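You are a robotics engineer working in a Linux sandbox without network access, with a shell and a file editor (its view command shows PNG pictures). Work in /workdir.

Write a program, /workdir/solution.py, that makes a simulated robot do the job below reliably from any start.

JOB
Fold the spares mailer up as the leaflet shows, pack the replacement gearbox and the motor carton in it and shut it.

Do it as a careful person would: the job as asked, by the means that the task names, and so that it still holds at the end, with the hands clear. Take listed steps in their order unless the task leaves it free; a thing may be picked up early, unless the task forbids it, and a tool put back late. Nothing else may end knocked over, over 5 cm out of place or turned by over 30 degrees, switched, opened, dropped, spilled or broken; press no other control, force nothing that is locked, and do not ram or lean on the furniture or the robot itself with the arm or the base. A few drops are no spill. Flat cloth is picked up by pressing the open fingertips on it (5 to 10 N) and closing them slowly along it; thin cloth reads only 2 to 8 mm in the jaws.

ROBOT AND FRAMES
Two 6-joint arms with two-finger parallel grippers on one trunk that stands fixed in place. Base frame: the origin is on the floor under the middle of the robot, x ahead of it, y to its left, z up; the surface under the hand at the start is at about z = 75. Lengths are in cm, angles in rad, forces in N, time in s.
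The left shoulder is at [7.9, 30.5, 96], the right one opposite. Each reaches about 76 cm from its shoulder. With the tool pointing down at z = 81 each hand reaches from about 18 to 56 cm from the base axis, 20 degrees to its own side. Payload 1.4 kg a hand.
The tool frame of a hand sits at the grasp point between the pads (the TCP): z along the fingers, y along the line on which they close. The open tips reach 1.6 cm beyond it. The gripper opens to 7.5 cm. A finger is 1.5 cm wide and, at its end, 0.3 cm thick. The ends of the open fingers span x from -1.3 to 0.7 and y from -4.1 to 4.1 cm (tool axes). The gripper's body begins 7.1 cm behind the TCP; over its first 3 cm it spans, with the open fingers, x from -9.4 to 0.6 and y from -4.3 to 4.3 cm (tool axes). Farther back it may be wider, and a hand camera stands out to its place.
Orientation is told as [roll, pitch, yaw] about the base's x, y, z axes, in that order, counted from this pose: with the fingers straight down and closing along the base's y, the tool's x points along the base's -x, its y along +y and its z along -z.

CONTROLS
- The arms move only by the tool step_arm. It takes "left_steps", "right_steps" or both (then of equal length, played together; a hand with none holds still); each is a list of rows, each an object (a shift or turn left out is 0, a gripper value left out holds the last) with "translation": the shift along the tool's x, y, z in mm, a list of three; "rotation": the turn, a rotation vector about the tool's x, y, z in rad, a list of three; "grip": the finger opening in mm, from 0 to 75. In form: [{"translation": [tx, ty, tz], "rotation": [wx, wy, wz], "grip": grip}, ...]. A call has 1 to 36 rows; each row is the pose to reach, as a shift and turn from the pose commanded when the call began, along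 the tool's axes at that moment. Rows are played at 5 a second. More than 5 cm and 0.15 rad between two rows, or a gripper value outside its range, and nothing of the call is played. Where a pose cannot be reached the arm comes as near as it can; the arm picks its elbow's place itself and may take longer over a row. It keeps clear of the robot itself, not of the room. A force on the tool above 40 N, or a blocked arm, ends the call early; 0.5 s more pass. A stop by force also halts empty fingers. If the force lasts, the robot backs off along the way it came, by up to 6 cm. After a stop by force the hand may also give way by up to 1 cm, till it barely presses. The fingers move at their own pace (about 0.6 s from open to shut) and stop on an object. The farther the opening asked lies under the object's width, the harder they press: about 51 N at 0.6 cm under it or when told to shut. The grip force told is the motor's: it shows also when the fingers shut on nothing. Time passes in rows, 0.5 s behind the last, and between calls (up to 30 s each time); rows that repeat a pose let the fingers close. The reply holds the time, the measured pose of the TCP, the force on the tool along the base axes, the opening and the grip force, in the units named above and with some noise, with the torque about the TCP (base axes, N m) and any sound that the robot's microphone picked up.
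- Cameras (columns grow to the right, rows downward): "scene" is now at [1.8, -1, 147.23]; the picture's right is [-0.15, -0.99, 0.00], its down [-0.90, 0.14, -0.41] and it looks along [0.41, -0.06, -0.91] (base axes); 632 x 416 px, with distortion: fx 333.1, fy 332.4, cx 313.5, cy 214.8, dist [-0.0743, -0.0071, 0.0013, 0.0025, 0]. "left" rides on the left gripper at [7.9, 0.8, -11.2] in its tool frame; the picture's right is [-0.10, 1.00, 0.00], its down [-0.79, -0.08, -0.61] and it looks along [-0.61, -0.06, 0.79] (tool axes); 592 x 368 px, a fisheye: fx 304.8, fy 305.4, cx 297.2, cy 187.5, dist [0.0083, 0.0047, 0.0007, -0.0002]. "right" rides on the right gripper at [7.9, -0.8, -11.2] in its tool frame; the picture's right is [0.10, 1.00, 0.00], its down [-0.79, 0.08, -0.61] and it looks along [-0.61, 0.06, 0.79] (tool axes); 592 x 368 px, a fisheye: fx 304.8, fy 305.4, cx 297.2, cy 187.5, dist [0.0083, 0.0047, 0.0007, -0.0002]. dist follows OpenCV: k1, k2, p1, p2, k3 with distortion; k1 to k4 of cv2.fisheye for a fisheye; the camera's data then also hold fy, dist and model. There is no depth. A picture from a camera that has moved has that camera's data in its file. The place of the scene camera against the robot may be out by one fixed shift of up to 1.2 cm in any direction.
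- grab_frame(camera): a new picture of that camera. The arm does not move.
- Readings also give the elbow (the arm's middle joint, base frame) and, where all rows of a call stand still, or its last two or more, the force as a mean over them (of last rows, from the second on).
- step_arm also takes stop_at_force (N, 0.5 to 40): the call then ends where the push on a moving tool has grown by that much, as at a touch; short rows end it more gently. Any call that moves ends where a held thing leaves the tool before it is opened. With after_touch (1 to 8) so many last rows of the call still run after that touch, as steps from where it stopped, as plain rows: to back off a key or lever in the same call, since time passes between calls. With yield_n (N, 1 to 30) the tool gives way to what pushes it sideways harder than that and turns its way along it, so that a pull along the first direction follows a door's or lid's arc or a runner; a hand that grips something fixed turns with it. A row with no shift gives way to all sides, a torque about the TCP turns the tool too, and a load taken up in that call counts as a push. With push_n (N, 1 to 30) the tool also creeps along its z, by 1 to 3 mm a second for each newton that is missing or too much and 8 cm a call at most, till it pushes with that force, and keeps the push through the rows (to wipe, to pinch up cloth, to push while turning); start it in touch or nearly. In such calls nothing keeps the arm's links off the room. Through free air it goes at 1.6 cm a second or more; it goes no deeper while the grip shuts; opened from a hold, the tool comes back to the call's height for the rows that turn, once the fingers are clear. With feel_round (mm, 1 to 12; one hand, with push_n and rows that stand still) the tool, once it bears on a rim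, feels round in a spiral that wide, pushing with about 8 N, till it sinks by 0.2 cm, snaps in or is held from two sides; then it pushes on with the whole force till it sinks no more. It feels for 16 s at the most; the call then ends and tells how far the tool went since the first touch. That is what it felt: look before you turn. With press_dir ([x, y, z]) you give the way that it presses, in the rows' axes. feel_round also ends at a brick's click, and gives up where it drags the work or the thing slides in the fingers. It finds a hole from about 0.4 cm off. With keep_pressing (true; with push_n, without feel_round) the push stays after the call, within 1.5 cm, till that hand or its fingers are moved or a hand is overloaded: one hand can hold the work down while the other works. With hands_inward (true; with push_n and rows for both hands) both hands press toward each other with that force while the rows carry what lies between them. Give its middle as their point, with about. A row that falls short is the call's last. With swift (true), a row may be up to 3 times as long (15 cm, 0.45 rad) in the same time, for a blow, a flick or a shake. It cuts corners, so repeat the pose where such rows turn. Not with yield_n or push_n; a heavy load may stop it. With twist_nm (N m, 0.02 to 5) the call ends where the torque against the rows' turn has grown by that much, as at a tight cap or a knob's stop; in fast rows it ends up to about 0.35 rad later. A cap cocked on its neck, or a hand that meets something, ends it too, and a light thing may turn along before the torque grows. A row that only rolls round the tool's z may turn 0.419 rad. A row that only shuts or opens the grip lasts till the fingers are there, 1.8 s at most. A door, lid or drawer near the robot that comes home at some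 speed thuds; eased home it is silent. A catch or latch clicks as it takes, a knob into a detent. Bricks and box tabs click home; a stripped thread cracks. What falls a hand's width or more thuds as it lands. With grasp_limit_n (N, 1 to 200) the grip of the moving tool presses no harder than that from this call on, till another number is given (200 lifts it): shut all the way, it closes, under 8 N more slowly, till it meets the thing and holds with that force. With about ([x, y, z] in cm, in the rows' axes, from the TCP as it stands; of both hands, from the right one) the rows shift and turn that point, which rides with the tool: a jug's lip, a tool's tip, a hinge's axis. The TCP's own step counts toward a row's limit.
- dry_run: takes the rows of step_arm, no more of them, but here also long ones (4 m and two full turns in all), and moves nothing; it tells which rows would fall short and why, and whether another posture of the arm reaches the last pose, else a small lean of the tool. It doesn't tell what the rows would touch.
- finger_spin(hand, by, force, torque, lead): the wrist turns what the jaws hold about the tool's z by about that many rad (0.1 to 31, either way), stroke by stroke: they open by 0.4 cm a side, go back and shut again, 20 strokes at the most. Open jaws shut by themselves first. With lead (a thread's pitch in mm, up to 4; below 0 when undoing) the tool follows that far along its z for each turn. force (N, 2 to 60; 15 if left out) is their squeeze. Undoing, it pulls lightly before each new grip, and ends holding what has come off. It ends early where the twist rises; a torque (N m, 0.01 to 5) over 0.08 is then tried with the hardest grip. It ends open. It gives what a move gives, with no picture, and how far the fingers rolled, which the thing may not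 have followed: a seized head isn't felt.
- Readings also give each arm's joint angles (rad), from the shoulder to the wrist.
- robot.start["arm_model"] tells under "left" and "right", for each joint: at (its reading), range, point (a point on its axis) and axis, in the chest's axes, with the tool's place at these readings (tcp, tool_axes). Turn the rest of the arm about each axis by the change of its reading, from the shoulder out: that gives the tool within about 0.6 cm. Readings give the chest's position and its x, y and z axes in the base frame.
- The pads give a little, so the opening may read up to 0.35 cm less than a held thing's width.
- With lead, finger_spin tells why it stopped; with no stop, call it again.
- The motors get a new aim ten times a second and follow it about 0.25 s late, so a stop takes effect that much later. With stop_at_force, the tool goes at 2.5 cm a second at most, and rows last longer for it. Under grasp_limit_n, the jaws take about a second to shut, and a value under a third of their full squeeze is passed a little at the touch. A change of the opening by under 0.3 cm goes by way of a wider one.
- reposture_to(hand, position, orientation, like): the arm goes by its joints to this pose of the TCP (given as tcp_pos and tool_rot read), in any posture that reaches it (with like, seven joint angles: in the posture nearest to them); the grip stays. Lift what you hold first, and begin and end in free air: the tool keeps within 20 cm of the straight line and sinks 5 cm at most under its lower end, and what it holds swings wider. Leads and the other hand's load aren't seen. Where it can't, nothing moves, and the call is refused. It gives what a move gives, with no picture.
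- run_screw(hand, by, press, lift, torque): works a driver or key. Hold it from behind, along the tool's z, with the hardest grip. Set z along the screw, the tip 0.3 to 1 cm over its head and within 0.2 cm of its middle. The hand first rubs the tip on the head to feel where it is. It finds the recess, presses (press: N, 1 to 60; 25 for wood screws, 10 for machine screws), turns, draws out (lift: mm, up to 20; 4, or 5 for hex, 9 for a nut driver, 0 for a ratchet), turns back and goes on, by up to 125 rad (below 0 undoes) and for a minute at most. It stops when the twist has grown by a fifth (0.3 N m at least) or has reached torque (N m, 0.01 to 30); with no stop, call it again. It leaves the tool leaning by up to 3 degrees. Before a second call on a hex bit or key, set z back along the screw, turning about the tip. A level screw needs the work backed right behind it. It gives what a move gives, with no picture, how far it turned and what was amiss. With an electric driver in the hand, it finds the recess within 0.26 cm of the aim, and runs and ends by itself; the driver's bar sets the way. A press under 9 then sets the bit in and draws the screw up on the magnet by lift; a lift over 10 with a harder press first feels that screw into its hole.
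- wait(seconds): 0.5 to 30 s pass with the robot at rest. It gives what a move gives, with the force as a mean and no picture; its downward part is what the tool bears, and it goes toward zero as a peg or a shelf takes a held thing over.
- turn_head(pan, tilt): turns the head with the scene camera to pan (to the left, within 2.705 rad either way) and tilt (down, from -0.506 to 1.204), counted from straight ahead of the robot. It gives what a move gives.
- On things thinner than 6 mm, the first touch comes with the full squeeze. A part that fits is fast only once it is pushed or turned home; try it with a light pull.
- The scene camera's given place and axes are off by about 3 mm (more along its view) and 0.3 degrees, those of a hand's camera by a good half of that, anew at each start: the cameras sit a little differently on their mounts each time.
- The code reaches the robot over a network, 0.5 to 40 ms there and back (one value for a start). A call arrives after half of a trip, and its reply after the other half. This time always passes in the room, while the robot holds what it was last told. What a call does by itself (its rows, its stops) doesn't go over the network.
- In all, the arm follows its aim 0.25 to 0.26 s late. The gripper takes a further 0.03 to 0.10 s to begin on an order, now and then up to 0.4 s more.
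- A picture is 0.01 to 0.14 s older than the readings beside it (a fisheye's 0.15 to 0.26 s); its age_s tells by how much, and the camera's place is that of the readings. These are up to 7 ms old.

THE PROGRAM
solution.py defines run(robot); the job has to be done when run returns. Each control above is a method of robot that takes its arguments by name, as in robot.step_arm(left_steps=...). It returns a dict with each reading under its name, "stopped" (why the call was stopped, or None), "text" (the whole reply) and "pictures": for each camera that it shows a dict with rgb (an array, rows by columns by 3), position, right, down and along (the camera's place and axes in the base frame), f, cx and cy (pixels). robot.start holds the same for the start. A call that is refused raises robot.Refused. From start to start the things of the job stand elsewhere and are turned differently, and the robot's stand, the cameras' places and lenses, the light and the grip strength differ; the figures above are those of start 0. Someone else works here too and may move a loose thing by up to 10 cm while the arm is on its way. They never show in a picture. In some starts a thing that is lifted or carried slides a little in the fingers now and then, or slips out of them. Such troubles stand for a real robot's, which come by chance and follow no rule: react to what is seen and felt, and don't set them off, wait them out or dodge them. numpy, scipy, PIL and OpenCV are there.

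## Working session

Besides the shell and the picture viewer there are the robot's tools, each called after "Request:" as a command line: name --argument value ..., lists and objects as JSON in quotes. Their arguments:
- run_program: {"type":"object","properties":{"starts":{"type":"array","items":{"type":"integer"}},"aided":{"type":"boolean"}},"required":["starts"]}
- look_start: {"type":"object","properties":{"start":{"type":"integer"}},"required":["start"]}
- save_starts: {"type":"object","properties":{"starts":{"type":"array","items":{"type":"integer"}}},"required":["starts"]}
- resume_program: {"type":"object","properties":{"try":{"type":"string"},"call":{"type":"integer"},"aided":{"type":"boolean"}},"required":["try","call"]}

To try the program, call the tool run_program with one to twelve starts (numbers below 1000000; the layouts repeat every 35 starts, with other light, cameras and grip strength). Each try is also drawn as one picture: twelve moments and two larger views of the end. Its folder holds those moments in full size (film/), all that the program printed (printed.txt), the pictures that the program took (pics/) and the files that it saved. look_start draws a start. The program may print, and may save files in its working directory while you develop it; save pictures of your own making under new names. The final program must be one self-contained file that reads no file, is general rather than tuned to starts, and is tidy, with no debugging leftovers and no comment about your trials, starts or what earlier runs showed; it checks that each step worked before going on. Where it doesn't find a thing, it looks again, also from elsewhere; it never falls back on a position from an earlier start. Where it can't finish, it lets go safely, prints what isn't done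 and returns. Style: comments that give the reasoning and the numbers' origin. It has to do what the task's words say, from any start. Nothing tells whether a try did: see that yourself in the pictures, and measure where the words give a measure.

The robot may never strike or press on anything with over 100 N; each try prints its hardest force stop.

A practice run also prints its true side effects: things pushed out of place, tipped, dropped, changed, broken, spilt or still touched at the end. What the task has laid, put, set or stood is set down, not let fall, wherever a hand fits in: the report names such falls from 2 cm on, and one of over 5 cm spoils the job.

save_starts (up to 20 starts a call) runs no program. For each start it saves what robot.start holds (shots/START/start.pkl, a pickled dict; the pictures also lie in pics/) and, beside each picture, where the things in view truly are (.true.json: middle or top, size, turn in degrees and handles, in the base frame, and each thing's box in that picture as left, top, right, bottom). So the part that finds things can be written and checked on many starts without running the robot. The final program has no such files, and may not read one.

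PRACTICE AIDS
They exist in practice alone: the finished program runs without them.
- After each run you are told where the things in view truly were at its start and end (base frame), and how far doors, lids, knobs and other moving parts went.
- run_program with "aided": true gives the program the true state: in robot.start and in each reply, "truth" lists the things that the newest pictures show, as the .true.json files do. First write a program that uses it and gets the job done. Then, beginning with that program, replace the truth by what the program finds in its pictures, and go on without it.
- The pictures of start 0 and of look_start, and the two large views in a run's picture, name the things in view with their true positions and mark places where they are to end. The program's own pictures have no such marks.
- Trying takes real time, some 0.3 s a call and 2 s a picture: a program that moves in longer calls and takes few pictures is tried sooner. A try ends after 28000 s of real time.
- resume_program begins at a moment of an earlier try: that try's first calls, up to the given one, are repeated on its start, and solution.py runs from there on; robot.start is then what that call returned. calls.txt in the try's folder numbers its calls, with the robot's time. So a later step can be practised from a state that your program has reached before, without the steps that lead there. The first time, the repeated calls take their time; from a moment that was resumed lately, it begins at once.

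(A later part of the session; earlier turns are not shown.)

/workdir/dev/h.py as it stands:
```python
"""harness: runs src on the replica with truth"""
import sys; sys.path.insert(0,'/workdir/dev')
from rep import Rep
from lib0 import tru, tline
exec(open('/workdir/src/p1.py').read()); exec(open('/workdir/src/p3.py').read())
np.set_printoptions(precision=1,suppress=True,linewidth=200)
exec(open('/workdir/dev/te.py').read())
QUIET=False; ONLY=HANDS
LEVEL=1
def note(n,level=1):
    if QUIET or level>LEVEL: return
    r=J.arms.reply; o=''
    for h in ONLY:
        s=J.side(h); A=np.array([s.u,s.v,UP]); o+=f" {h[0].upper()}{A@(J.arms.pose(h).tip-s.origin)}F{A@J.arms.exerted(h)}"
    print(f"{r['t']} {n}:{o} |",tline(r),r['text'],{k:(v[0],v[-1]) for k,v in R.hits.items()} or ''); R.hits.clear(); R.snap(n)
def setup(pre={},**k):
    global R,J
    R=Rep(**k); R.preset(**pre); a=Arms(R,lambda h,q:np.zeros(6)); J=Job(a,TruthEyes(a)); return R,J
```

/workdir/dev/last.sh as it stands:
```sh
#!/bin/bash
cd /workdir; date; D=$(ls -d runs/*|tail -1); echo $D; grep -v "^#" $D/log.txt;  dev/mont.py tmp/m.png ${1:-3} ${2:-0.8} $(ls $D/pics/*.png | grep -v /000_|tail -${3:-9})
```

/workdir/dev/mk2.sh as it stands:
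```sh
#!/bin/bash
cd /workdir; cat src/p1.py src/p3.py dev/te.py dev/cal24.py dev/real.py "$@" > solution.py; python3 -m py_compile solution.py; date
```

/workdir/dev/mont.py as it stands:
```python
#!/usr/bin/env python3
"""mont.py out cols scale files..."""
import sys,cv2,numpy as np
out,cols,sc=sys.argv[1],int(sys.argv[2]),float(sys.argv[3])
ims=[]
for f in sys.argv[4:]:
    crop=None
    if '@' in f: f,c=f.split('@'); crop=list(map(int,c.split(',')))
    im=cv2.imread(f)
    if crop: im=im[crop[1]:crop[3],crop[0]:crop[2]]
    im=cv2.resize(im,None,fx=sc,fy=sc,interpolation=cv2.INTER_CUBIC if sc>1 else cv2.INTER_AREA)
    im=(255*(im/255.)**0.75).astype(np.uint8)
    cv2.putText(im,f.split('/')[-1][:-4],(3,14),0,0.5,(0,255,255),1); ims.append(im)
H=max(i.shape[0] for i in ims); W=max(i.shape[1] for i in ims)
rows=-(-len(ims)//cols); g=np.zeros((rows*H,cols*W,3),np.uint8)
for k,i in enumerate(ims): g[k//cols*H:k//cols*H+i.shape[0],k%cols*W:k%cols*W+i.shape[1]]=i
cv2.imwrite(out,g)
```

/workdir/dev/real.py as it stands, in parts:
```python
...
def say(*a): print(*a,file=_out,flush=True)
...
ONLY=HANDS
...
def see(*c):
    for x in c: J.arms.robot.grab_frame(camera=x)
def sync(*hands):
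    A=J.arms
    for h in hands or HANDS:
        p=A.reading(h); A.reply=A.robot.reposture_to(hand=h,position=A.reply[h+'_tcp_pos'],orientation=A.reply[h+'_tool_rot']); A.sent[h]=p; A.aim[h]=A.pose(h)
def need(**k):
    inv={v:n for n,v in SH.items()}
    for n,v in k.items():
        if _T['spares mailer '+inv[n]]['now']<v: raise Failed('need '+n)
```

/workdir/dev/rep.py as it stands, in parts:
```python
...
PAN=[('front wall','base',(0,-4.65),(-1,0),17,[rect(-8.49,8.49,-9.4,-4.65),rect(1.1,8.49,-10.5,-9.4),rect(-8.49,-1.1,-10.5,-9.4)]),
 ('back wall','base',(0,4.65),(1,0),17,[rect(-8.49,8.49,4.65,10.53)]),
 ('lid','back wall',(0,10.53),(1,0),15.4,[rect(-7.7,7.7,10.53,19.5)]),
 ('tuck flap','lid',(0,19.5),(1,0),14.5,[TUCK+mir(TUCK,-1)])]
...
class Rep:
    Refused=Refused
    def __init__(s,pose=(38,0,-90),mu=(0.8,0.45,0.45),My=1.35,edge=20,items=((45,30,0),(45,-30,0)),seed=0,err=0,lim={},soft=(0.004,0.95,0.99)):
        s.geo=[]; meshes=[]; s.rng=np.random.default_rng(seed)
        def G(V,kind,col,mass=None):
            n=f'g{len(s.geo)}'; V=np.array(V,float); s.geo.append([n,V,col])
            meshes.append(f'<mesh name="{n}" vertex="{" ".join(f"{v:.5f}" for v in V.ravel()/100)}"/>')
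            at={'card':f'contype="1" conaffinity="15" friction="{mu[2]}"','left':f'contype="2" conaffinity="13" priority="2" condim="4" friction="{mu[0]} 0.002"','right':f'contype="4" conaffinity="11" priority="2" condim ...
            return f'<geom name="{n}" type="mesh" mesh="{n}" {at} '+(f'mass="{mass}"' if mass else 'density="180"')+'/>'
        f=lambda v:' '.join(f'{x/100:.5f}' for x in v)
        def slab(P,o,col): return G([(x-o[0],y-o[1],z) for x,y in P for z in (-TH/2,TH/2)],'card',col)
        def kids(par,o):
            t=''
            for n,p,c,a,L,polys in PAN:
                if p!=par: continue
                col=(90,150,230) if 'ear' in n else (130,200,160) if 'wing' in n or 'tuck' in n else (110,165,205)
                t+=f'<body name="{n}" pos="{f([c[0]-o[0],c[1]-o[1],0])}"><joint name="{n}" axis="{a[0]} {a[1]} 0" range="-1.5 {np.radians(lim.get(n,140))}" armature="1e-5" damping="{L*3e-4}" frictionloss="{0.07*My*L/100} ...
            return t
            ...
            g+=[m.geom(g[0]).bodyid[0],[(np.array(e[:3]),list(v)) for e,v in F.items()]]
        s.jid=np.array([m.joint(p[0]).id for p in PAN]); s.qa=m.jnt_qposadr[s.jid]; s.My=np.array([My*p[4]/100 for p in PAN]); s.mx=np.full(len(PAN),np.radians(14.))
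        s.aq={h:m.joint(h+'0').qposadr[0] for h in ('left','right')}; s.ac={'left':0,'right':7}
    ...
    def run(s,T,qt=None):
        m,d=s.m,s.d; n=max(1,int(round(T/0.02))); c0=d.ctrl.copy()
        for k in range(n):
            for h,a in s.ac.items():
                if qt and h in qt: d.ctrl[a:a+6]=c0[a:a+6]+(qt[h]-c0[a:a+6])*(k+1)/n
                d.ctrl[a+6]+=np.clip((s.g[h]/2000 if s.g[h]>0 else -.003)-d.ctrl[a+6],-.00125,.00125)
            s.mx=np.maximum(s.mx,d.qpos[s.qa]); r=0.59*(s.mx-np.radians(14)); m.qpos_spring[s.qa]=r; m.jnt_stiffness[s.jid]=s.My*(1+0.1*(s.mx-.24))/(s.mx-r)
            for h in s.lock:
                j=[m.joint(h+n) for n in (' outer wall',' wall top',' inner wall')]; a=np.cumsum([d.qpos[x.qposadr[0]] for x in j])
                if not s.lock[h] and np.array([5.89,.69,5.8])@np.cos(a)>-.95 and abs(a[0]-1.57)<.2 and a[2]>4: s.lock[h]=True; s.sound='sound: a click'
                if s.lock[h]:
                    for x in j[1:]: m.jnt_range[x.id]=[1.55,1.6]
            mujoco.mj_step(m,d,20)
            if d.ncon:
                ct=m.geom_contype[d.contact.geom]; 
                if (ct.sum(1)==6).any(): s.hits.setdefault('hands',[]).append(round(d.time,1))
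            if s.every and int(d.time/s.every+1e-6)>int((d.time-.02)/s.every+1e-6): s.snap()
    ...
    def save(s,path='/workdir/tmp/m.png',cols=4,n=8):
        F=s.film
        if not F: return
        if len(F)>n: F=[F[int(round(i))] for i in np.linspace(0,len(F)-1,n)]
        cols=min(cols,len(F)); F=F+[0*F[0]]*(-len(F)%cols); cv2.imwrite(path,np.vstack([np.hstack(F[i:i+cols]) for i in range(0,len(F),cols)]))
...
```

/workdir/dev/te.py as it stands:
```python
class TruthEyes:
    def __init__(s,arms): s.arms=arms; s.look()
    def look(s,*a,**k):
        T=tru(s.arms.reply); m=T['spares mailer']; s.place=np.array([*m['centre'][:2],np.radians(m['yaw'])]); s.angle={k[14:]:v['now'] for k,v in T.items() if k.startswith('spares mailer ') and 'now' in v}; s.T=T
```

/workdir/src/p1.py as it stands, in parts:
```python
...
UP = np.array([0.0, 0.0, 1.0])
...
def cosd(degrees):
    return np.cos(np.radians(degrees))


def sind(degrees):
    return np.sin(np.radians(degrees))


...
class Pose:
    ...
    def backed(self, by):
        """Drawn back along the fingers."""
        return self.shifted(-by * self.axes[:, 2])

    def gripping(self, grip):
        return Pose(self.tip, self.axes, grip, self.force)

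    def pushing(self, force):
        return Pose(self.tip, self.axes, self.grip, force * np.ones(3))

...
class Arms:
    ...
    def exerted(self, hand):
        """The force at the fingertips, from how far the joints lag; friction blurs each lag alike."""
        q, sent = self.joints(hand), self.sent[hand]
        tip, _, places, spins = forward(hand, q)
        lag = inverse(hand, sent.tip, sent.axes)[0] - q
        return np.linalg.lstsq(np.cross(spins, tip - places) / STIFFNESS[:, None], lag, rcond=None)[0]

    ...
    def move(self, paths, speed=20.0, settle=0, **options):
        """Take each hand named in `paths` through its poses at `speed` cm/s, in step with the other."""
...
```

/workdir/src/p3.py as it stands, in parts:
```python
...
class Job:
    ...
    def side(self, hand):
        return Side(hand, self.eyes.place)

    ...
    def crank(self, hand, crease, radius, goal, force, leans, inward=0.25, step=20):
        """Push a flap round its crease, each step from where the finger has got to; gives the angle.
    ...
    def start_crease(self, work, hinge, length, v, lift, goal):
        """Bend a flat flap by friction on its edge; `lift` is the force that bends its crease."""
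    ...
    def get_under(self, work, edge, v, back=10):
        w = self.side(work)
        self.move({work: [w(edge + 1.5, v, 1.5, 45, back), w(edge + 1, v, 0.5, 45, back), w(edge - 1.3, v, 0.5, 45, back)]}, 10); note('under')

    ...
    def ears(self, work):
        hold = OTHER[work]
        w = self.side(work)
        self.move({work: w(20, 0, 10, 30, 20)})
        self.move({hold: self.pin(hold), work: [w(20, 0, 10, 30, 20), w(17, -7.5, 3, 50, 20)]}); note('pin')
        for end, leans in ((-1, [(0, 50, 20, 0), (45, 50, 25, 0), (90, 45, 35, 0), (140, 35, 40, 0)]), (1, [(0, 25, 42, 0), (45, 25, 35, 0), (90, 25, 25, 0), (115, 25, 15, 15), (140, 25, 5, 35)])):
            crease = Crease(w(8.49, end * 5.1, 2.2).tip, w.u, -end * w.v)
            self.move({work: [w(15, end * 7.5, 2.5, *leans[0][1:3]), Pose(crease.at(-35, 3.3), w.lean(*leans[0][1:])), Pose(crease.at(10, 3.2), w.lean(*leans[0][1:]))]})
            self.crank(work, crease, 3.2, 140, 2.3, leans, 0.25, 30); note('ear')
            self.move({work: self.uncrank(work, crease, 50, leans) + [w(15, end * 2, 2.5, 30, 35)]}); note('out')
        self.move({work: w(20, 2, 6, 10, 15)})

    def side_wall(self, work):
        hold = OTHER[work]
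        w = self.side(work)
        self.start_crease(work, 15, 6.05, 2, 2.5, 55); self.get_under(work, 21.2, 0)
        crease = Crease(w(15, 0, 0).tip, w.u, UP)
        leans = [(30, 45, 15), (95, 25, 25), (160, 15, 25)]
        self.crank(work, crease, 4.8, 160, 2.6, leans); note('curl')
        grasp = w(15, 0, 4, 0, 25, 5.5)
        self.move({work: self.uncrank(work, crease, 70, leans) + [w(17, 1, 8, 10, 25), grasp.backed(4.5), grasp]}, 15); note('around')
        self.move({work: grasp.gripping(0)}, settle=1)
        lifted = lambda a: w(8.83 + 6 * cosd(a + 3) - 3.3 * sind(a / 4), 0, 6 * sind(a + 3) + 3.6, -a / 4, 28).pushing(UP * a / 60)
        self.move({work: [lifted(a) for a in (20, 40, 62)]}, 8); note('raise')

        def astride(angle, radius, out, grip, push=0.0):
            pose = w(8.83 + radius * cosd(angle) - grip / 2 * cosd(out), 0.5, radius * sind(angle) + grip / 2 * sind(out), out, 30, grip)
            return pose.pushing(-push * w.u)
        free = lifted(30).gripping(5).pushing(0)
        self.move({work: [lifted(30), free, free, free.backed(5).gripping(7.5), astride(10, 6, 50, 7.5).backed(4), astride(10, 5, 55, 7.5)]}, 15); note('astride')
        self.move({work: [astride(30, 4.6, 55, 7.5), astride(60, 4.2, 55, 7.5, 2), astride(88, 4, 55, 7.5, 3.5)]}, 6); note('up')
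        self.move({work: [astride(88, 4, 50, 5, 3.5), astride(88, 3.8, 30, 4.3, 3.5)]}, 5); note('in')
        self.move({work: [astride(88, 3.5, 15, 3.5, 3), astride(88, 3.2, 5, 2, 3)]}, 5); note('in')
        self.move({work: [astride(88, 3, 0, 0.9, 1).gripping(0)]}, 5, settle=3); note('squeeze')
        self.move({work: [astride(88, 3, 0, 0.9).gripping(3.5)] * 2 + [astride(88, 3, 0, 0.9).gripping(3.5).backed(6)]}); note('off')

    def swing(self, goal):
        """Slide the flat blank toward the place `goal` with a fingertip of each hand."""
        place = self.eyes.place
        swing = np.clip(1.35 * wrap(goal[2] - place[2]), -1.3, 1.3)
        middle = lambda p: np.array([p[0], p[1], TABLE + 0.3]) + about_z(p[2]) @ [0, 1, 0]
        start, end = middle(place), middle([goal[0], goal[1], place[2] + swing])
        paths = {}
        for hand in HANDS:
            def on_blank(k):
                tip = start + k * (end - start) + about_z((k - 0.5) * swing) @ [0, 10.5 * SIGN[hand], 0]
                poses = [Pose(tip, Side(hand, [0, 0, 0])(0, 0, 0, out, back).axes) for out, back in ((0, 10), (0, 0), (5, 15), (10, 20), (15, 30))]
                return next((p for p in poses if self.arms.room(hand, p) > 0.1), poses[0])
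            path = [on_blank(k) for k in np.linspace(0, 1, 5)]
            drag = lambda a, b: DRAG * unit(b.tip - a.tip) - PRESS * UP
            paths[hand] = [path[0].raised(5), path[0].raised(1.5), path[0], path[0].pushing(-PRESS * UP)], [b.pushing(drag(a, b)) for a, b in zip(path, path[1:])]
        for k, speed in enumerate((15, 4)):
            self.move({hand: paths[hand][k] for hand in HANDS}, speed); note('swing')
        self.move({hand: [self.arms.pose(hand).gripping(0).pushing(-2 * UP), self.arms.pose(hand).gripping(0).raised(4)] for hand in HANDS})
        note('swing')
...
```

View /workdir/tmp/m.png

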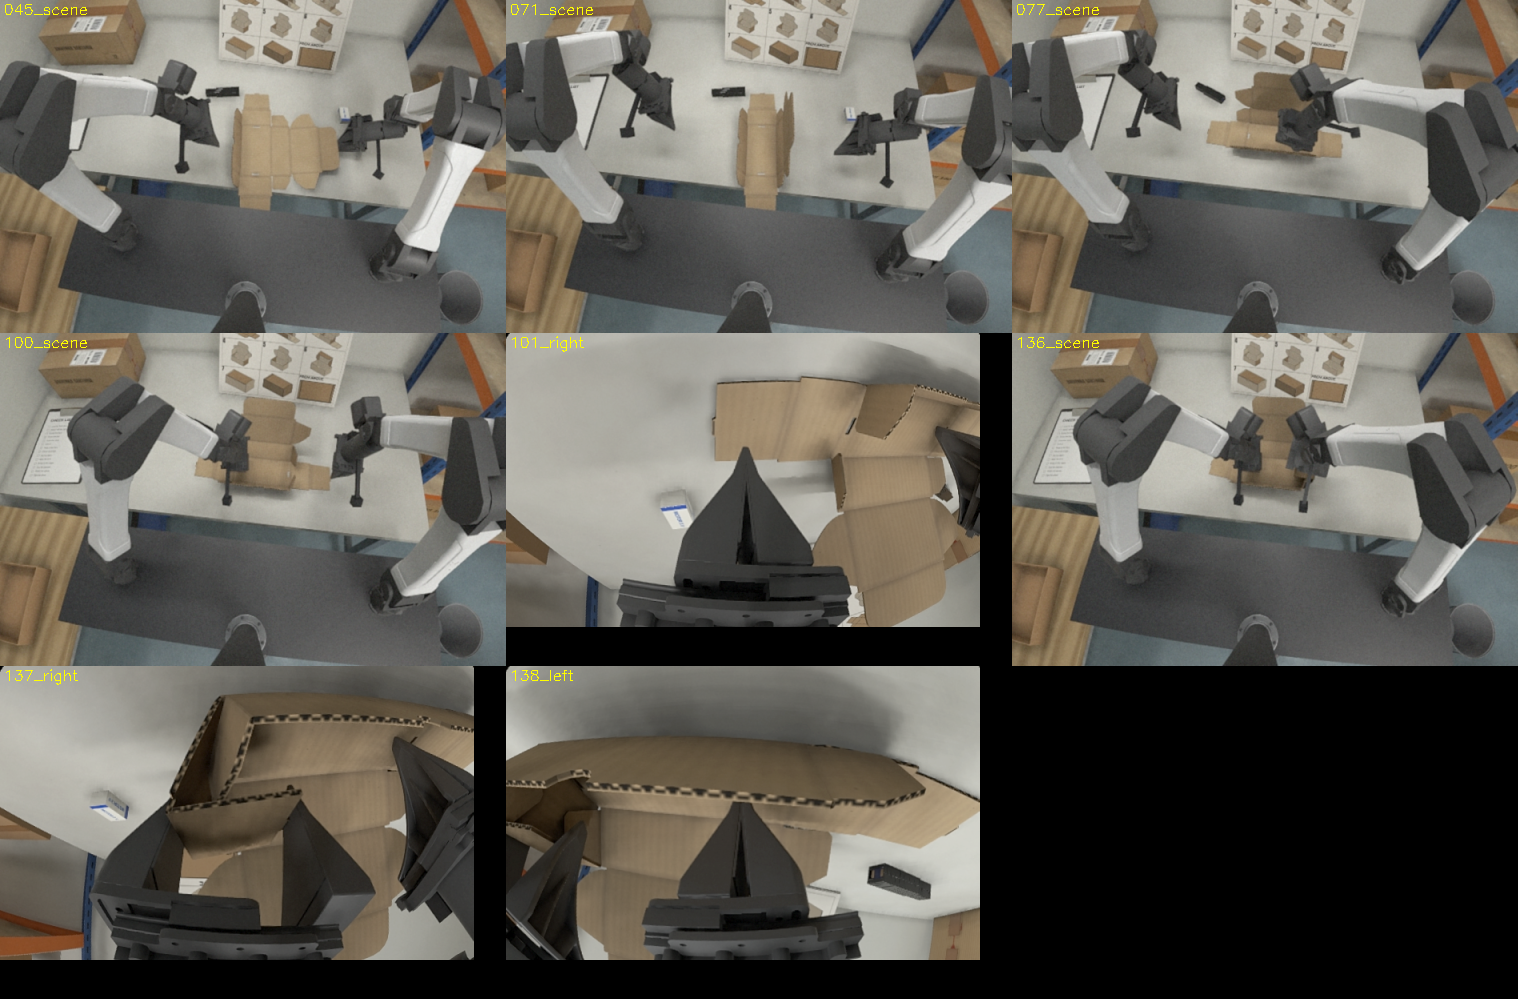

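```bash
cd /workdir
python3 - <<'E'
s=open('dev/rep.py').read()
s=s.replace("s.My=np.array([My*p[4]/100 for p in PAN])","s.My=np.array([(My if p[0] in ('front wall','back wall') else 1.05 if p[3][0] else 0.95 if 'top' in p[0] else 0.8)*p[4]/100 for p in PAN])*(1+var*s.rng.uniform(-1,1,len(PAN)))")
s=s.replace("seed=0,err=0,","seed=0,err=0,var=0,").replace("0.07*My*L/100","0.05*L/100").replace("lim.get(n,140)","lim.get(n,150 if 'inner' in n or 'top' in n else 140)")
s=s.replace("s.mx=np.maximum(s.mx,d.qpos[s.qa]); r=","s.mx=np.maximum(np.minimum(s.mx,.244+np.maximum(d.qpos[s.qa]+.26,0)/.58),d.qpos[s.qa]); r=").replace("r=0.59*","r=0.58*")
open('dev/rep.py','w').write(s)
s=open('src/p3.py').read()
a=s.index("    def side_wall"); b=s.index("    def swing")
s=s[:a]+'''    def trace(self, hand, poses, most, speed=12):
        """Follow poses against a resistance: each is led by the force that the last one needed."""
        for pose in poses:
            force = self.arms.exerted(hand)
            self.move({hand: pose.pushing(force * min(0.85, most / max(np.linalg.norm(force), 0.1)))}, speed); note('  trace', 2)

    def side_wall(self, work):
        w = self.side(work)
        self.start_crease(work, 15, 6.05, 1, 2.5, 40); self.get_under(work, 20.7, 0.5)

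        def rolling(wall, bend, out, grip, back=25):
            """The inner fingertip on the inner wall, 4 cm from the roll."""
            u = 8.83 + 6.3 * cosd(wall) + 4.2 * cosd(wall + bend) + 0.3 * sind(wall + bend)
            z = 6.3 * sind(wall) + 4.2 * sind(wall + bend) - 0.3 * cosd(wall + bend)
            return w(u + grip / 2 * cosd(out), 0.5, z - grip / 2 * sind(out), out, back, grip)
        self.trace(work, [rolling(10, 20, 55, 0, 15), rolling(12, 45, 45, 0, 20), rolling(15, 70, 35, 0), rolling(25, 88, 25, 0), rolling(45, 90, 20, 3),
                          rolling(62, 90, 20, 7), rolling(78, 90, 20, 7), rolling(90, 92, 20, 7), rolling(90, 105, 20, 5.5),
                          rolling(90, 125, 10, 4.2), rolling(90, 140, 3, 3.2), w(8.0, 0.5, 2.4, 0, 25, 2)], 5)
        self.move({work: w(8.5, 0.5, 2.4, 0, 25, 0.9)}, 5, settle=3); note('close')
        self.move({work: w(8.5, 0.5, 2.4, 0, 25, 0)}, 5, settle=3, grasp_limit_n=12); note('squeeze')
        self.move({work: w(8.5, 0.5, 1.5, 0, 25, 0).pushing(-18 * UP)}, 5, settle=3); note('down')
        self.move({work: w(8.5, 0.5, 1.5, 0, 25, 0)}, 5); note('slack')
        self.move({work: w(8.5, 0.5, 1.5, 0, 25, 3.5)}, 5, settle=3); note('open')

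'''+s[b:]
s=s.replace("self.crank(work, crease, 3.2, 140, 2.3, leans, 0.25, 30)","self.crank(work, crease, 3.2, 118, 2.3, leans, 0.25, 33)")
open('src/p3.py','w').write(s)
E
cat > tmp/t2.py <<'E'
exec(open('/workdir/dev/h.py').read())
R,J=setup(pose=(42,0,-90),items=((45,45,0),(45,-45,0)),pre=dict(F=138,B=138,LID=36)); R.views=[(0,10)]; ONLY=['right']
J.ears('right'); J.eyes.look(); LEVEL=2; R.film=[]; J.side_wall('right')
R.film=R.film[-16:]; R.save(n=16)
E
python3 tmp/t2.py
```

```text
6.1 pin: R[16.9 -7.2  2.8]F[-0.1 -0.3  0.7] | M[42.16, -0.1, 75.12] -90.1 tilt0 F=73 B=73 LID=13  
10.3 ear: R[ 7.2 -2.6  2.7]F[-1.8 -1.4 -1.8] | M[42.11, -0.15, 75.12] -91.2 tilt0 F=72 B=73 LID=14 rbe=123  
12.3 out: R[14.9 -2.2  2.6]F[1.1 0.6 0.5] | M[42.19, -0.14, 75.12] -91.0 tilt0 F=72 B=73 LID=13 rbe=67  
16.7 ear: R[6.6 2.2 2.7]F[-1.7  1.2 -2.1] | M[42.33, -0.05, 75.12] -90.7 tilt0 F=70 B=73 LID=13 rfe=134 rbe=67  
18.9 out: R[15.   2.1  2.2]F[1.1 1.3 2.9] | M[42.3, -0.07, 75.12] -91.1 tilt0 F=70 B=73 LID=13 rfe=73 rbe=67  
23.3 butt: R[21.3  1.1  0. ]F[-7.5  0.  -3.9] | M[42.35, -0.12, 75.12] -91.1 tilt0 F=71 B=73 LID=13 rfe=73 rbe=67  
24.3   lift: R[21.1  1.1  1.5]F[-6.7 -0.1  0.8] | M[42.35, -0.15, 75.12] -91.2 tilt0 F=71 B=73 LID=14 rfe=73 rbe=66 rt=7 ri=8  
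25.1   lift: R[20.6  1.2  2.9]F[-6.7 -0.2 -0.4] | M[42.34, -0.17, 75.12] -91.4 tilt0 F=71 B=73 LID=14 rfe=73 rbe=66 rt=11 ri=18  
25.7   lift: R[19.8  1.3  4. ]F[-6.3 -0.3 -2. ] | M[42.32, -0.18, 75.12] -91.6 tilt0 F=71 B=73 LID=14 rfe=73 rbe=66 rt=9 ri=34  
25.7 lift: R[19.8  1.3  4. ]F[-6.3 -0.3 -2. ] | M[42.32, -0.18, 75.12] -91.6 tilt0 F=71 B=73 LID=14 rfe=73 rbe=66 rt=9 ri=34  
27.3 let go: R[22.7  1.1  2.9]F[-0.5 -0.3  0.3] | M[42.3, -0.18, 75.12] -91.8 tilt0 F=71 B=73 LID=14 rfe=73 rbe=66 ri=13  
29.7 under: R[19.7  0.6  0.4]F[-1.  -0.6 -0.6] | M[42.31, -0.17, 75.12] -91.8 tilt0 F=71 B=73 LID=14 rfe=73 rbe=66 ro=3 rt=2 ri=15  
30.5   trace: R[18.8  0.6  2.4]F[-0.1 -0.5  1.3] | M[42.27, -0.19, 75.12] -92.1 tilt0 F=71 B=73 LID=14 rfe=73 rbe=66 ro=9 rt=4 ri=19  
31.3   trace: R[17.6  0.2  4.9]F[-1.1 -1.  -0.6] | M[42.21, -0.2, 75.12] -92.6 tilt0 F=71 B=73 LID=14 rfe=73 rbe=66 ro=20 rt=7 ri=24  
32.1   trace: R[15.8  0.2  5.8]F[-1.2 -1.  -1. ] | M[42.15, -0.21, 75.12] -93.1 tilt0 F=71 B=73 LID=14 rfe=73 rbe=66 ro=32 rt=8 ri=26  
32.9   trace: R[13.4  0.1  6.6]F[-0.4  0.3  0.1] | M[42.08, -0.22, 75.12] -93.6 tilt0 F=71 B=71 LID=13 rfe=73 rbe=72 ro=54 rt=5 ri=20  
33.5   trace: R[12.2  0.3  7.1]F[-0.3  0.4 -0.1] | M[42.01, -0.23, 75.12] -94.1 tilt0 F=71 B=71 LID=13 rfe=82 rbe=82 ro=76 rt=4 ri=17  
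34.1   trace: R[11.8  0.5  6.9]F[-1.6 -0.7 -2.8] | M[41.95, -0.23, 75.12] -94.6 tilt0 F=71 B=72 LID=14 rfe=90 rbe=90 ro=91 rt=7 ri=21  
34.7   trace: R[9.9 0.5 6.2]F[-2.8 -1.5 -4.5] | M[41.89, -0.21, 75.11] -95.1 tilt0 F=71 B=72 LID=14 rfe=106 rbe=106 ro=96 rt=34 ri=31  
35.3   trace: R[7.9 0.5 5.3]F[-1.9 -1.  -3.6] | M[41.88, -0.19, 75.11] -95.2 tilt0 F=71 B=73 LID=14 rfe=90 rbe=90 ro=91 rt=59 ri=35  
35.9   trace: R[7.  0.6 4.7]F[-1.1 -1.3 -3.7] | M[41.87, -0.19, 75.12] -95.3 tilt0 F=71 B=74 LID=14 rfe=90 rbe=90 ro=91 rt=61 ri=43  
36.7   trace: R[7.  0.4 4. ]F[-0.2 -1.3 -3.5] | M[41.86, -0.18, 75.12] -95.4 tilt0 F=71 B=74 LID=14 rfe=89 rbe=89 ro=90 rt=66 ri=59  
37.5   trace: R[7.7 0.4 3.2]F[ 0.1 -0.9 -2.8] | M[41.82, -0.19, 75.12] -95.7 tilt0 F=71 B=74 LID=14 rfe=87 rbe=88 ro=87 rt=66 ri=81  
38.1   trace: R[8.2 0.4 2.3]F[ 0.4 -0.4 -1.6] | M[41.78, -0.21, 75.11] -96.1 tilt0 F=71 B=75 LID=14 rfe=88 rbe=88 ro=90 rt=63 ri=104  
39.3 close: R[8.6 0.5 2.3]F[-0.2  0.4  0.8] | M[41.71, -0.21, 75.13] -96.5 tilt0 F=72 B=75 LID=14 rfe=89 rbe=89 ro=90 rt=89 ri=92 sound: a click 
40.5 squeeze: R[8.7 0.5 2.2]F[-0.2  0.4  1. ] | M[41.75, -0.25, 75.12] -96.5 tilt0 F=72 B=75 LID=14 rfe=89 rbe=89 ro=90 rt=89 ri=92  
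43.3 down: R[8.7 0.5 1.5]F[ -0.2  -0.2 -18.2] | M[41.74, -0.28, 75.11] -96.5 tilt0 F=72 B=76 LID=14 rfe=89 rbe=89 ro=90 rt=90 ri=92  
45.5 slack: R[8.8 0.5 1.5]F[-0.4 -0.1 -0.3] | M[41.76, -0.3, 75.12] -96.4 tilt0 F=72 B=76 LID=14 rfe=89 rbe=89 ro=90 rt=90 ri=92  
46.7 open: R[8.8 0.4 1.6]F[-0.4 -0.1 -0.5] | M[41.74, -0.32, 75.12] -96.5 tilt0 F=72 B=76 LID=13 rfe=89 rbe=89 ro=90 rt=89 ri=89 rw=-1  
```

View /workdir/tmp/m.png

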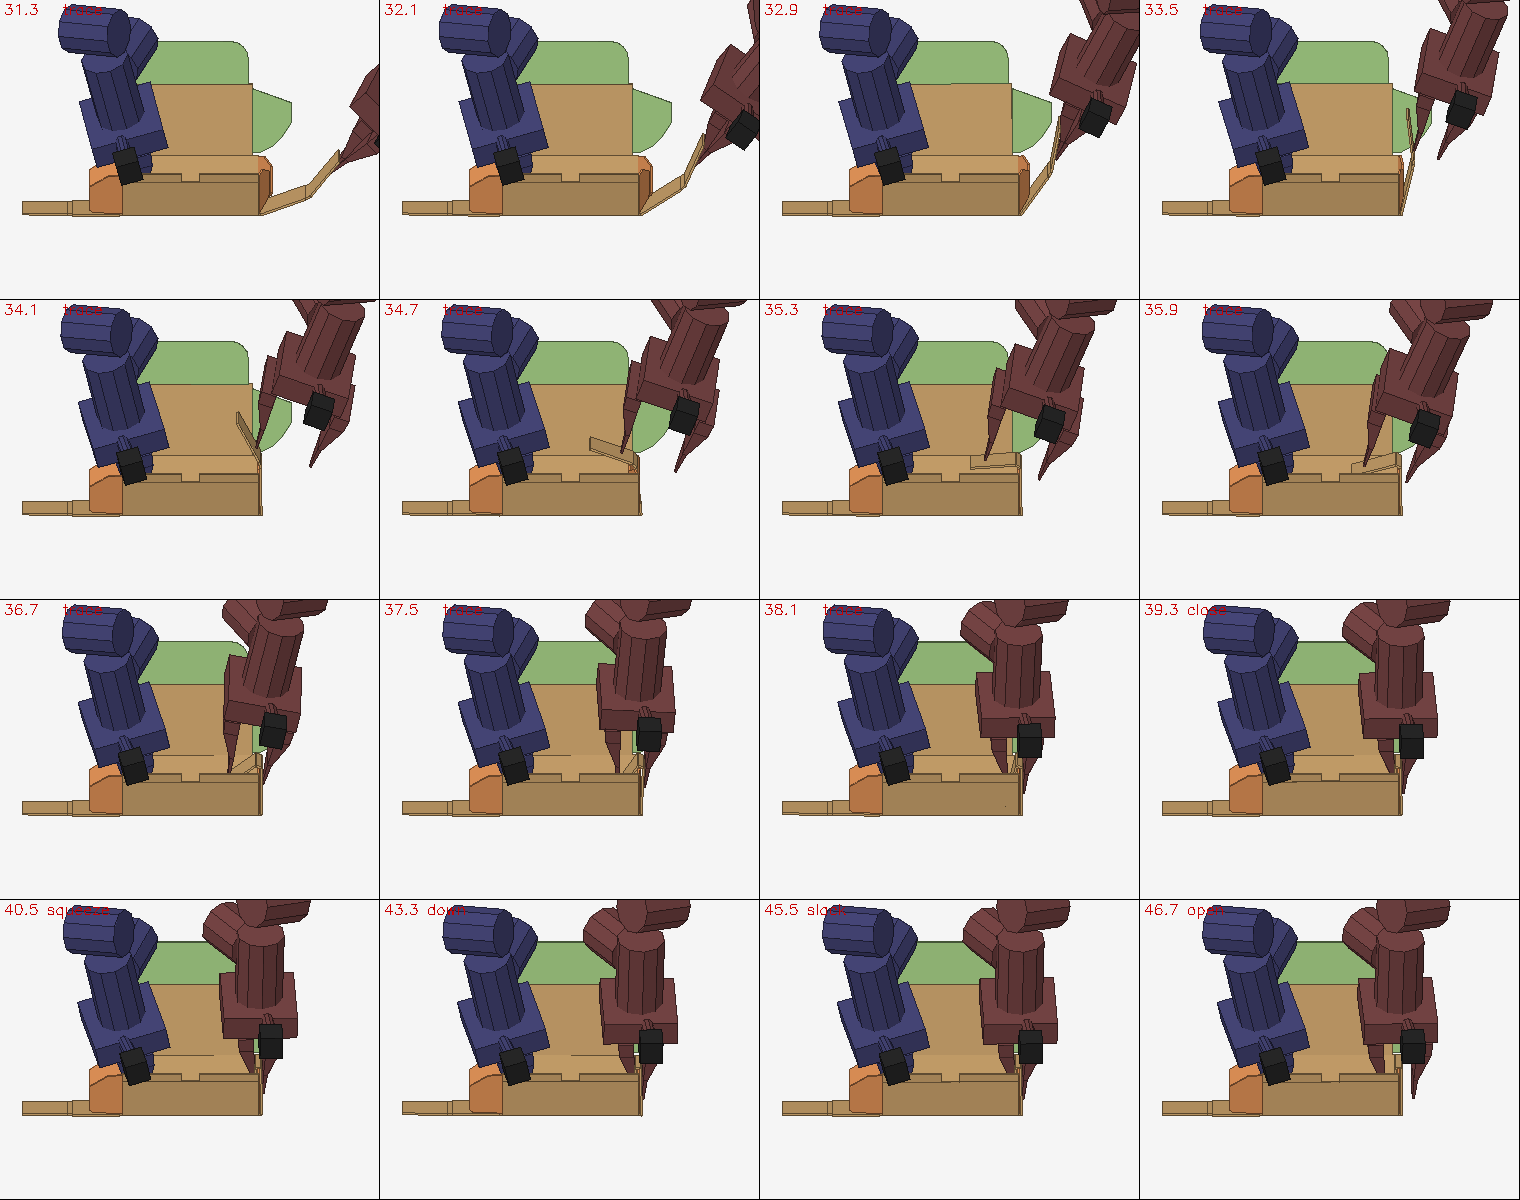

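```bash
cd /workdir && python3 - <<'E'
s=open('src/p3.py').read()
a=s.index("        self.trace(work, [rolling(10, 20"); b=s.index("        self.move({work: w(8.5, 0.5, 2.4, 0, 25, 0.9)}")
s=s[:a]+'''        self.move({work: [rolling(8, 10, 55, 0, 15), rolling(25, 15, 55, 0, 15), rolling(45, 20, 45, 0, 20), rolling(65, 25, 35, 0), rolling(85, 28, 30, 0)]}, 12); note('up')
        self.trace(work, [rolling(92, 45, 25, 6.5), rolling(93, 70, 22, 6.5), rolling(92, 90, 20, 6.5), rolling(90, 108, 20, 5.5),
                          rolling(90, 125, 10, 4.2), rolling(90, 140, 3, 3.2), w(8.0, 0.5, 2.4, 0, 25, 2)], 5)
'''+s[b:]
s=s.replace("4.2 * cosd(wall + bend)","3.8 * cosd(wall + bend)").replace("4.2 * sind(wall + bend)","3.8 * sind(wall + bend)")
open('src/p3.py','w').write(s)
E
python3 tmp/t2.py | tail -14; grep -n grab runs/027_start24/calls.txt
cat > dev/e12.py <<'E'
def run(robot):
    global ONLY
    J=setup(robot); look=lambda:(see('scene'),J.eyes.look()); sync(); ONLY=['right']
    try:
        J.move({'right':J.arms.aim['right'].gripping(0)})
        J.ears('right'); look(); need(rfe=50,rbe=50); J.side_wall('right'); look(); see('right','left')
        J.move({'right':J.arms.aim['right'].backed(9)}); note('off'); see('right')
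    except Failed as e: say(e); see('scene')
E
dev/mk2.sh dev/e12.py
```

```text
29.7 under: R[19.7  0.6  0.4]F[-1.  -0.6 -0.6] | M[42.31, -0.17, 75.12] -91.8 tilt0 F=71 B=73 LID=14 rfe=73 rbe=66 ro=3 rt=2 ri=15  
32.1 up: R[ 8.2  0.5 10.3]F[-0.8 -0.9 -2.2] | M[42.15, -0.21, 75.12] -93.1 tilt0 F=70 B=71 LID=13 rfe=86 rbe=86 ro=84 rt=8 ri=26  
32.9   trace: R[9.  0.6 7.8]F[-0.8 -1.2 -2.8] | M[42.13, -0.22, 75.12] -93.3 tilt0 F=70 B=73 LID=14 rfe=90 rbe=90 ro=91 rt=15 ri=37  
33.5   trace: R[7.9 0.6 6.6]F[-0.5 -1.5 -3.2] | M[42.12, -0.22, 75.12] -93.4 tilt0 F=70 B=74 LID=14 rfe=90 rbe=90 ro=91 rt=26 ri=52  
34.1   trace: R[7.8 0.7 5.4]F[-0.  -1.8 -3.4] | M[42.12, -0.22, 75.12] -93.5 tilt0 F=71 B=74 LID=14 rfe=89 rbe=89 ro=90 rt=31 ri=66  
34.7   trace: R[7.8 0.6 4.6]F[-0.4 -2.4 -4.2] | M[42.13, -0.22, 75.11] -93.5 tilt0 F=71 B=74 LID=14 rfe=87 rbe=87 ro=86 rt=38 ri=78  
35.5   trace: R[7.5 0.2 4.1]F[ 0.4 -1.4 -2.8] | M[42.11, -0.22, 75.12] -93.6 tilt0 F=71 B=74 LID=14 rfe=85 rbe=86 ro=82 rt=42 ri=88  
36.3   trace: R[7.8 0.2 3.7]F[ 0.6 -0.9 -2.6] | M[42.06, -0.24, 75.12] -94.1 tilt0 F=71 B=74 LID=14 rfe=87 rbe=87 ro=86 rt=41 ri=103  
36.9   trace: R[8.3 0.2 2.5]F[ 0.5 -0.4 -2.2] | M[42.01, -0.27, 75.12] -94.5 tilt0 F=71 B=74 LID=14 rfe=88 rbe=88 ro=89 rt=40 ri=124  
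38.1 close: R[8.7 0.5 2.4]F[-0.4  0.1 -0.2] | M[41.87, -0.29, 75.13] -95.2 tilt0 F=71 B=74 LID=14 rfe=89 rbe=89 ro=90 rt=89 ri=92 sound: a click 
39.3 squeeze: R[8.7 0.3 2.4]F[-0.3  0.4  0.2] | M[41.98, -0.26, 75.12] -94.9 tilt0 F=71 B=74 LID=14 rfe=88 rbe=88 ro=90 rt=90 ri=92  
42.1 down: R[8.8 0.4 1.4]F[ -0.    0.3 -17.1] | M[41.91, -0.28, 75.11] -95.1 tilt0 F=72 B=74 LID=13 rfe=88 rbe=88 ro=90 rt=90 ri=92  
44.3 slack: R[8.8 0.5 1.4]F[-0.2  0.2  0.7] | M[41.89, -0.3, 75.12] -95.2 tilt0 F=72 B=74 LID=14 rfe=88 rbe=88 ro=90 rt=90 ri=92  
45.5 open: R[8.9 0.5 1.4]F[-0.4  0.2  0.3] | M[41.87, -0.31, 75.12] -95.3 tilt0 F=72 B=73 LID=14 rfe=88 rbe=88 ro=88 rt=89 ri=89  
5:5 12.4 s grab_frame
34:34 57.2 s grab_frame
55:55 85.6 s grab_frame
60:60 95.8 s grab_frame
79:79 123.8 s grab_frame
80:80 123.8 s grab_frame
111:111 164.4 s grab_frame
112:112 164.4 s grab_frame
113:113 164.5 s grab_frame
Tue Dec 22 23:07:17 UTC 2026
```

Request:
resume_program --try "027_start24" --call 64 --aided true

```text
start 24: the program ran to its end; ended at 162 s after 48 calls; force stops 0; side effects: spares box is still touched; picture: runs/028_start24/film.png
truly, at the start (base frame, cm): spares mailer middle [37.6, -1.3, 75.1], turned -107.0 degrees; replacement gearbox middle [55.8, 15.9, 76.0], turned 77.0 degrees; spares mailer inside top [38.0, -1.4, 75.3], turned -107.0 degrees; motor carton middle [53.0, -25.1, 76.0], turned 6.0 degrees; spares mailer right inner wall middle [32.2, -18.7, 75.1], turned to -0.0 degrees (shut 90.0, open 0.0); spares mailer left inner wall middle [43.0, 16.2, 75.1], turned to -0.0 degrees (shut 90.0, open 0.0); clipboard middle [45.5, 71.0, 75.9], turned -84.0 degrees; spares mailer left front ear middle [33.6, 11.0, 75.1], turned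 to -0.0 degrees (shut 90.0, open 0.0); spares mailer right wall top middle [33.2, -15.7, 75.1], turned to -0.0 degrees (shut 90.0, open 0.0); spares mailer left wall top middle [42.1, 13.1, 75.1], turned to -0.0 degrees (shut 90.0, open 0.0); packing box middle [-7.0, 63.0, 79.0], turned 3.0 degrees; spares mailer left outer wall middle [41.1, 10.0, 75.1], turned to -0.0 degrees (shut 90.0, open 0.0); spares mailer right outer wall middle [34.1, -12.6, 75.1], turned to -0.0 degrees (shut 90.0, open 0.0); packing box lid middle [-7.5, 72.0, 89.0], turned to 105.0 degrees (shut 0.0, open 120.0); spares mailer right back ear middle [41.6, -13.5, 75.1], turned to 0.0 degrees (shut 90.0, open 0.0)
truly, at the end (base frame, cm): spares mailer middle [41.8, 0.4, 75.1], turned -91.0 degrees; replacement gearbox middle [56.4, 24.0, 76.0], turned 64.0 degrees; spares mailer inside top [42.2, 0.4, 75.3], turned -91.0 degrees; motor carton middle [53.0, -25.1, 76.0], turned 6.0 degrees; spares mailer left outer wall middle [42.0, 12.2, 75.2], turned to 0.1 degrees (shut 90.0, open 0.0); spares mailer left front ear middle [36.0, 11.1, 77.6], turned to -0.9 degrees (shut 90.0, open 0.0); spares mailer right inner wall middle [41.5, -9.7, 81.7], turned to 48.1 degrees (shut 90.0, open 0.0); spares mailer right front ear middle [37.1, -8.9, 78.5], turned to 63.2 degrees (shut 90.0, open 0.0); spares mailer front wall middle [35.7, 0.6, 77.7], turned to 60.5 degrees (shut 90.0, open 0.0); spares mailer left back ear middle [47.9, 10.8, 77.6], turned to -1.0 degrees (shut 90.0, open 0.0); spares mailer right wall top middle [41.5, -12.2, 79.9], turned to 52.4 degrees (shut 90.0, open 0.0); spares mailer left wall top middle [42.1, 15.5, 75.2], turned to 0.1 degrees (shut 90.0, open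 0.0); spares mailer back wall middle [47.7, 0.3, 77.8], turned to 63.5 degrees (shut 90.0, open 0.0); spares mailer right outer wall middle [41.5, -10.4, 77.4], turned to 48.7 degrees (shut 90.0, open 0.0); spares mailer right back ear middle [45.8, -9.0, 78.5], turned to 65.0 degrees (shut 90.0, open 0.0); spares mailer left inner wall middle [42.2, 18.7, 75.2], turned to 0.0 degrees (shut 90.0, open 0.0)
truly, parts that move: spares mailer right inner wall turns from 90 (shut) to 0 (open) degrees: -0 at the start, -0 to 84.4 on the way, 48.1 at the end; spares mailer left inner wall turns from 90 (shut) to 0 (open) degrees: -0 at the start, -0 to 0.1 on the way, 0 at the end; spares mailer left front ear turns from 90 (shut) to 0 (open) degrees: -0 at the start, -3.5 to 0.1 on the way, -0.9 at the end; spares mailer right wall top turns from 90 (shut) to 0 (open) degrees: -0 at the start, -0.7 to 98.2 on the way, 52.4 at the end; spares mailer left wall top turns from 90 (shut) to 0 (open) degrees: -0 at the start, -0 to 0.1 on the way, 0.1 at the end; spares mailer left outer wall turns from 90 (shut) to 0 (open) degrees: -0 at the start, -0.1 to 0.6 on the way, 0.1 at the end; spares mailer right outer wall turns from 90 (shut) to 0 (open) degrees: -0 at the start, -0.1 to 93.1 on the way, 48.7 at the end; packing box lid turns from 0 (shut) to 120 (open) degrees: 105 at the start, 105 to 105 on the way, 105 at the end
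```

```bash
cd /workdir && dev/last.sh >/dev/null; grep -v crank $(ls -d runs/*|tail -1)/log.txt
```

```text
111.8 pin: R[16.8 -7.3  3.3]F[-0.3 -0.  -0.2] | M[41.6, 0.3, 75.1] -92.0 tilt0 F=69 B=73 LID=13 rbe=13
118.8 ear: R[ 7.3 -2.7  2.2]F[-1.3 -0.6 -0.1] | M[41.6, 0.3, 75.1] -92.0 tilt0 F=69 B=69 LID=13 rbe=124
121.0 out: R[15.  -1.9  2.4]F[0.8 0.9 1. ] | M[41.6, 0.3, 75.1] -92.0 tilt0 F=69 B=68 LID=13 rbe=65
125.4 ear: R[6.4 1.7 3. ]F[-0.9  0.7 -1. ] | M[41.6, 0.3, 75.1] -92.0 tilt0 F=71 B=68 LID=13 rfe=124 rbe=65
127.5 out: R[14.9  2.1  2.4]F[1.  1.3 2.1] | M[41.6, 0.3, 75.1] -92.0 tilt0 F=68 B=68 LID=13 rfe=61 rbe=65
132.6 butt: R[21.1  1.  -0.1]F[-7.  -0.1 -3.7] | M[41.6, 0.3, 75.1] -92.0 tilt0 F=68 B=68 LID=13 rfe=61 rbe=65
#133.5   lift: R[21.   1.   1.2]F[-6.5  0.2  2.3] | M[41.6, 0.3, 75.1] -92.0 tilt0 F=68 B=68 LID=13 rfe=61 rbe=65 rt=5 ri=5
#134.2   lift: R[20.6  1.   2.3]F[-6.7  0.3  1.2] | M[41.6, 0.3, 75.1] -92.0 tilt0 F=68 B=68 LID=13 rfe=61 rbe=65 rt=11 ri=11
#135.0   lift: R[20.2  1.   3.3]F[-6.9  0.  -0.3] | M[41.6, 0.3, 75.1] -92.0 tilt0 F=68 B=68 LID=13 rfe=61 rbe=65 rt=15 ri=17
#135.7   lift: R[20.   1.   3.5]F[-6.7  0.1 -0.1] | M[41.6, 0.3, 75.1] -92.0 tilt0 F=68 B=68 LID=13 rfe=61 rbe=65 rt=15 ri=19
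#136.5   lift: R[19.9  0.9  3.6]F[-6.7  0.1 -0.6] | M[41.6, 0.3, 75.1] -92.0 tilt0 F=68 B=68 LID=13 rfe=61 rbe=65 rt=15 ri=21
#137.2   lift: R[19.9  0.9  3.6]F[-6.7  0.1 -0.7] | M[41.6, 0.3, 75.1] -92.0 tilt0 F=68 B=68 LID=13 rfe=61 rbe=65 rt=15 ri=21
#137.9   lift: R[19.9  0.9  3.6]F[-6.7  0.1 -0.7] | M[41.6, 0.3, 75.1] -92.0 tilt0 F=68 B=68 LID=13 rfe=61 rbe=65 rt=15 ri=21
137.9 lift: R[19.9  0.9  3.6]F[-6.7  0.1 -0.7] | M[41.6, 0.3, 75.1] -92.0 tilt0 F=68 B=68 LID=13 rfe=61 rbe=65 rt=15 ri=21
139.7 let go: R[22.5  1.1  2.8]F[0.3 0.  1.5] | M[41.6, 0.3, 75.1] -92.0 tilt0 F=68 B=68 LID=13 rfe=61 rbe=65 ri=7
142.0 under: R[21.1  0.4  0.3]F[-7.6 -2.3 -5.3] | M[41.6, 0.3, 75.1] -92.0 tilt0 F=68 B=68 LID=13 rfe=61 rbe=65 ri=5
144.6 up: R[8.6 0.4 9.8]F[-1.2  0.1 -1. ] | M[41.8, 0.4, 75.1] -91.0 tilt0 F=61 B=64 LID=13 rfe=86 rbe=86 ro=84 rt=7 ri=13
#145.5   trace: R[8.7 0.4 8.2]F[-1.3 -1.  -3. ] | M[41.8, 0.4, 75.1] -91.0 tilt0 F=61 B=64 LID=13 rfe=96 rbe=96 ro=93 rt=19 ri=21
#146.2   trace: R[7.7 0.4 6.7]F[-0.3 -1.3 -3.1] | M[41.8, 0.4, 75.1] -91.0 tilt0 F=61 B=64 LID=13 rfe=94 rbe=95 ro=92 rt=44 ri=24
#147.0   trace: R[7.7 0.4 5.5]F[-0.1 -1.1 -3. ] | M[41.8, 0.4, 75.1] -91.0 tilt0 F=61 B=64 LID=13 rfe=88 rbe=88 ro=88 rt=70 ri=22
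#147.7   trace: R[7.8 0.4 4.6]F[-0.9 -1.7 -3.9] | M[41.8, 0.4, 75.1] -91.0 tilt0 F=61 B=64 LID=13 rfe=85 rbe=86 ro=83 rt=91 ri=22
#148.7   trace: R[7.1 0.2 4.4]F[ 0.  -1.7 -4.1] | M[41.8, 0.4, 75.1] -91.0 tilt0 F=61 B=64 LID=13 rfe=86 rbe=87 ro=85 rt=89 ri=33
#149.6   trace: R[7.2 0.1 3.8]F[ 0.8 -1.2 -3.8] | M[41.8, 0.4, 75.1] -91.0 tilt0 F=61 B=64 LID=13 rfe=88 rbe=88 ro=88 rt=98 ri=39
#150.8   trace: R[7.7 0.  3.1]F[ 0.5 -2.  -6.4] | M[41.8, 0.4, 75.1] -91.0 tilt0 F=61 B=64 LID=13 rfe=88 rbe=88 ro=88 rt=98 ri=62
152.4 close: R[ 7.8 -0.   3.1]F[ 0.5 -1.1 -3. ] | M[41.8, 0.4, 75.1] -91.0 tilt0 F=61 B=64 LID=13 rfe=89 rbe=89 ro=90 rt=83 ri=83
153.7 squeeze: R[ 7.8 -0.   3.1]F[ 0.5 -1.1 -3. ] | M[41.8, 0.4, 75.1] -91.0 tilt0 F=61 B=64 LID=13 rfe=89 rbe=89 ro=89 rt=83 ri=83
156.8 down: R[7.9 0.6 2.4]F[ -0.5  -3.1 -23.6] | M[41.8, 0.4, 75.1] -91.0 tilt0 F=61 B=64 LID=13 rfe=89 rbe=89 ro=89 rt=84 ri=83
159.5 slack: R[ 7.9 -0.2  3. ]F[-0.8 -3.4 -8.2] | M[41.8, 0.4, 75.1] -91.0 tilt0 F=61 B=64 LID=13 rfe=89 rbe=89 ro=89 rt=83 ri=84
161.0 open: R[8.  0.1 2.6]F[-0.4 -2.4 -5.7] | M[41.8, 0.4, 75.1] -91.0 tilt0 F=61 B=64 LID=13 rfe=88 rbe=88 ro=87 rt=82 ri=76
162.2 off: R[8.8 4.6 9.4]F[0.3 0.6 2. ] | M[41.8, 0.4, 75.1] -91.0 tilt0 F=60 B=64 LID=13 rfe=63 rbe=65 ro=49 rt=52 ri=48
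```

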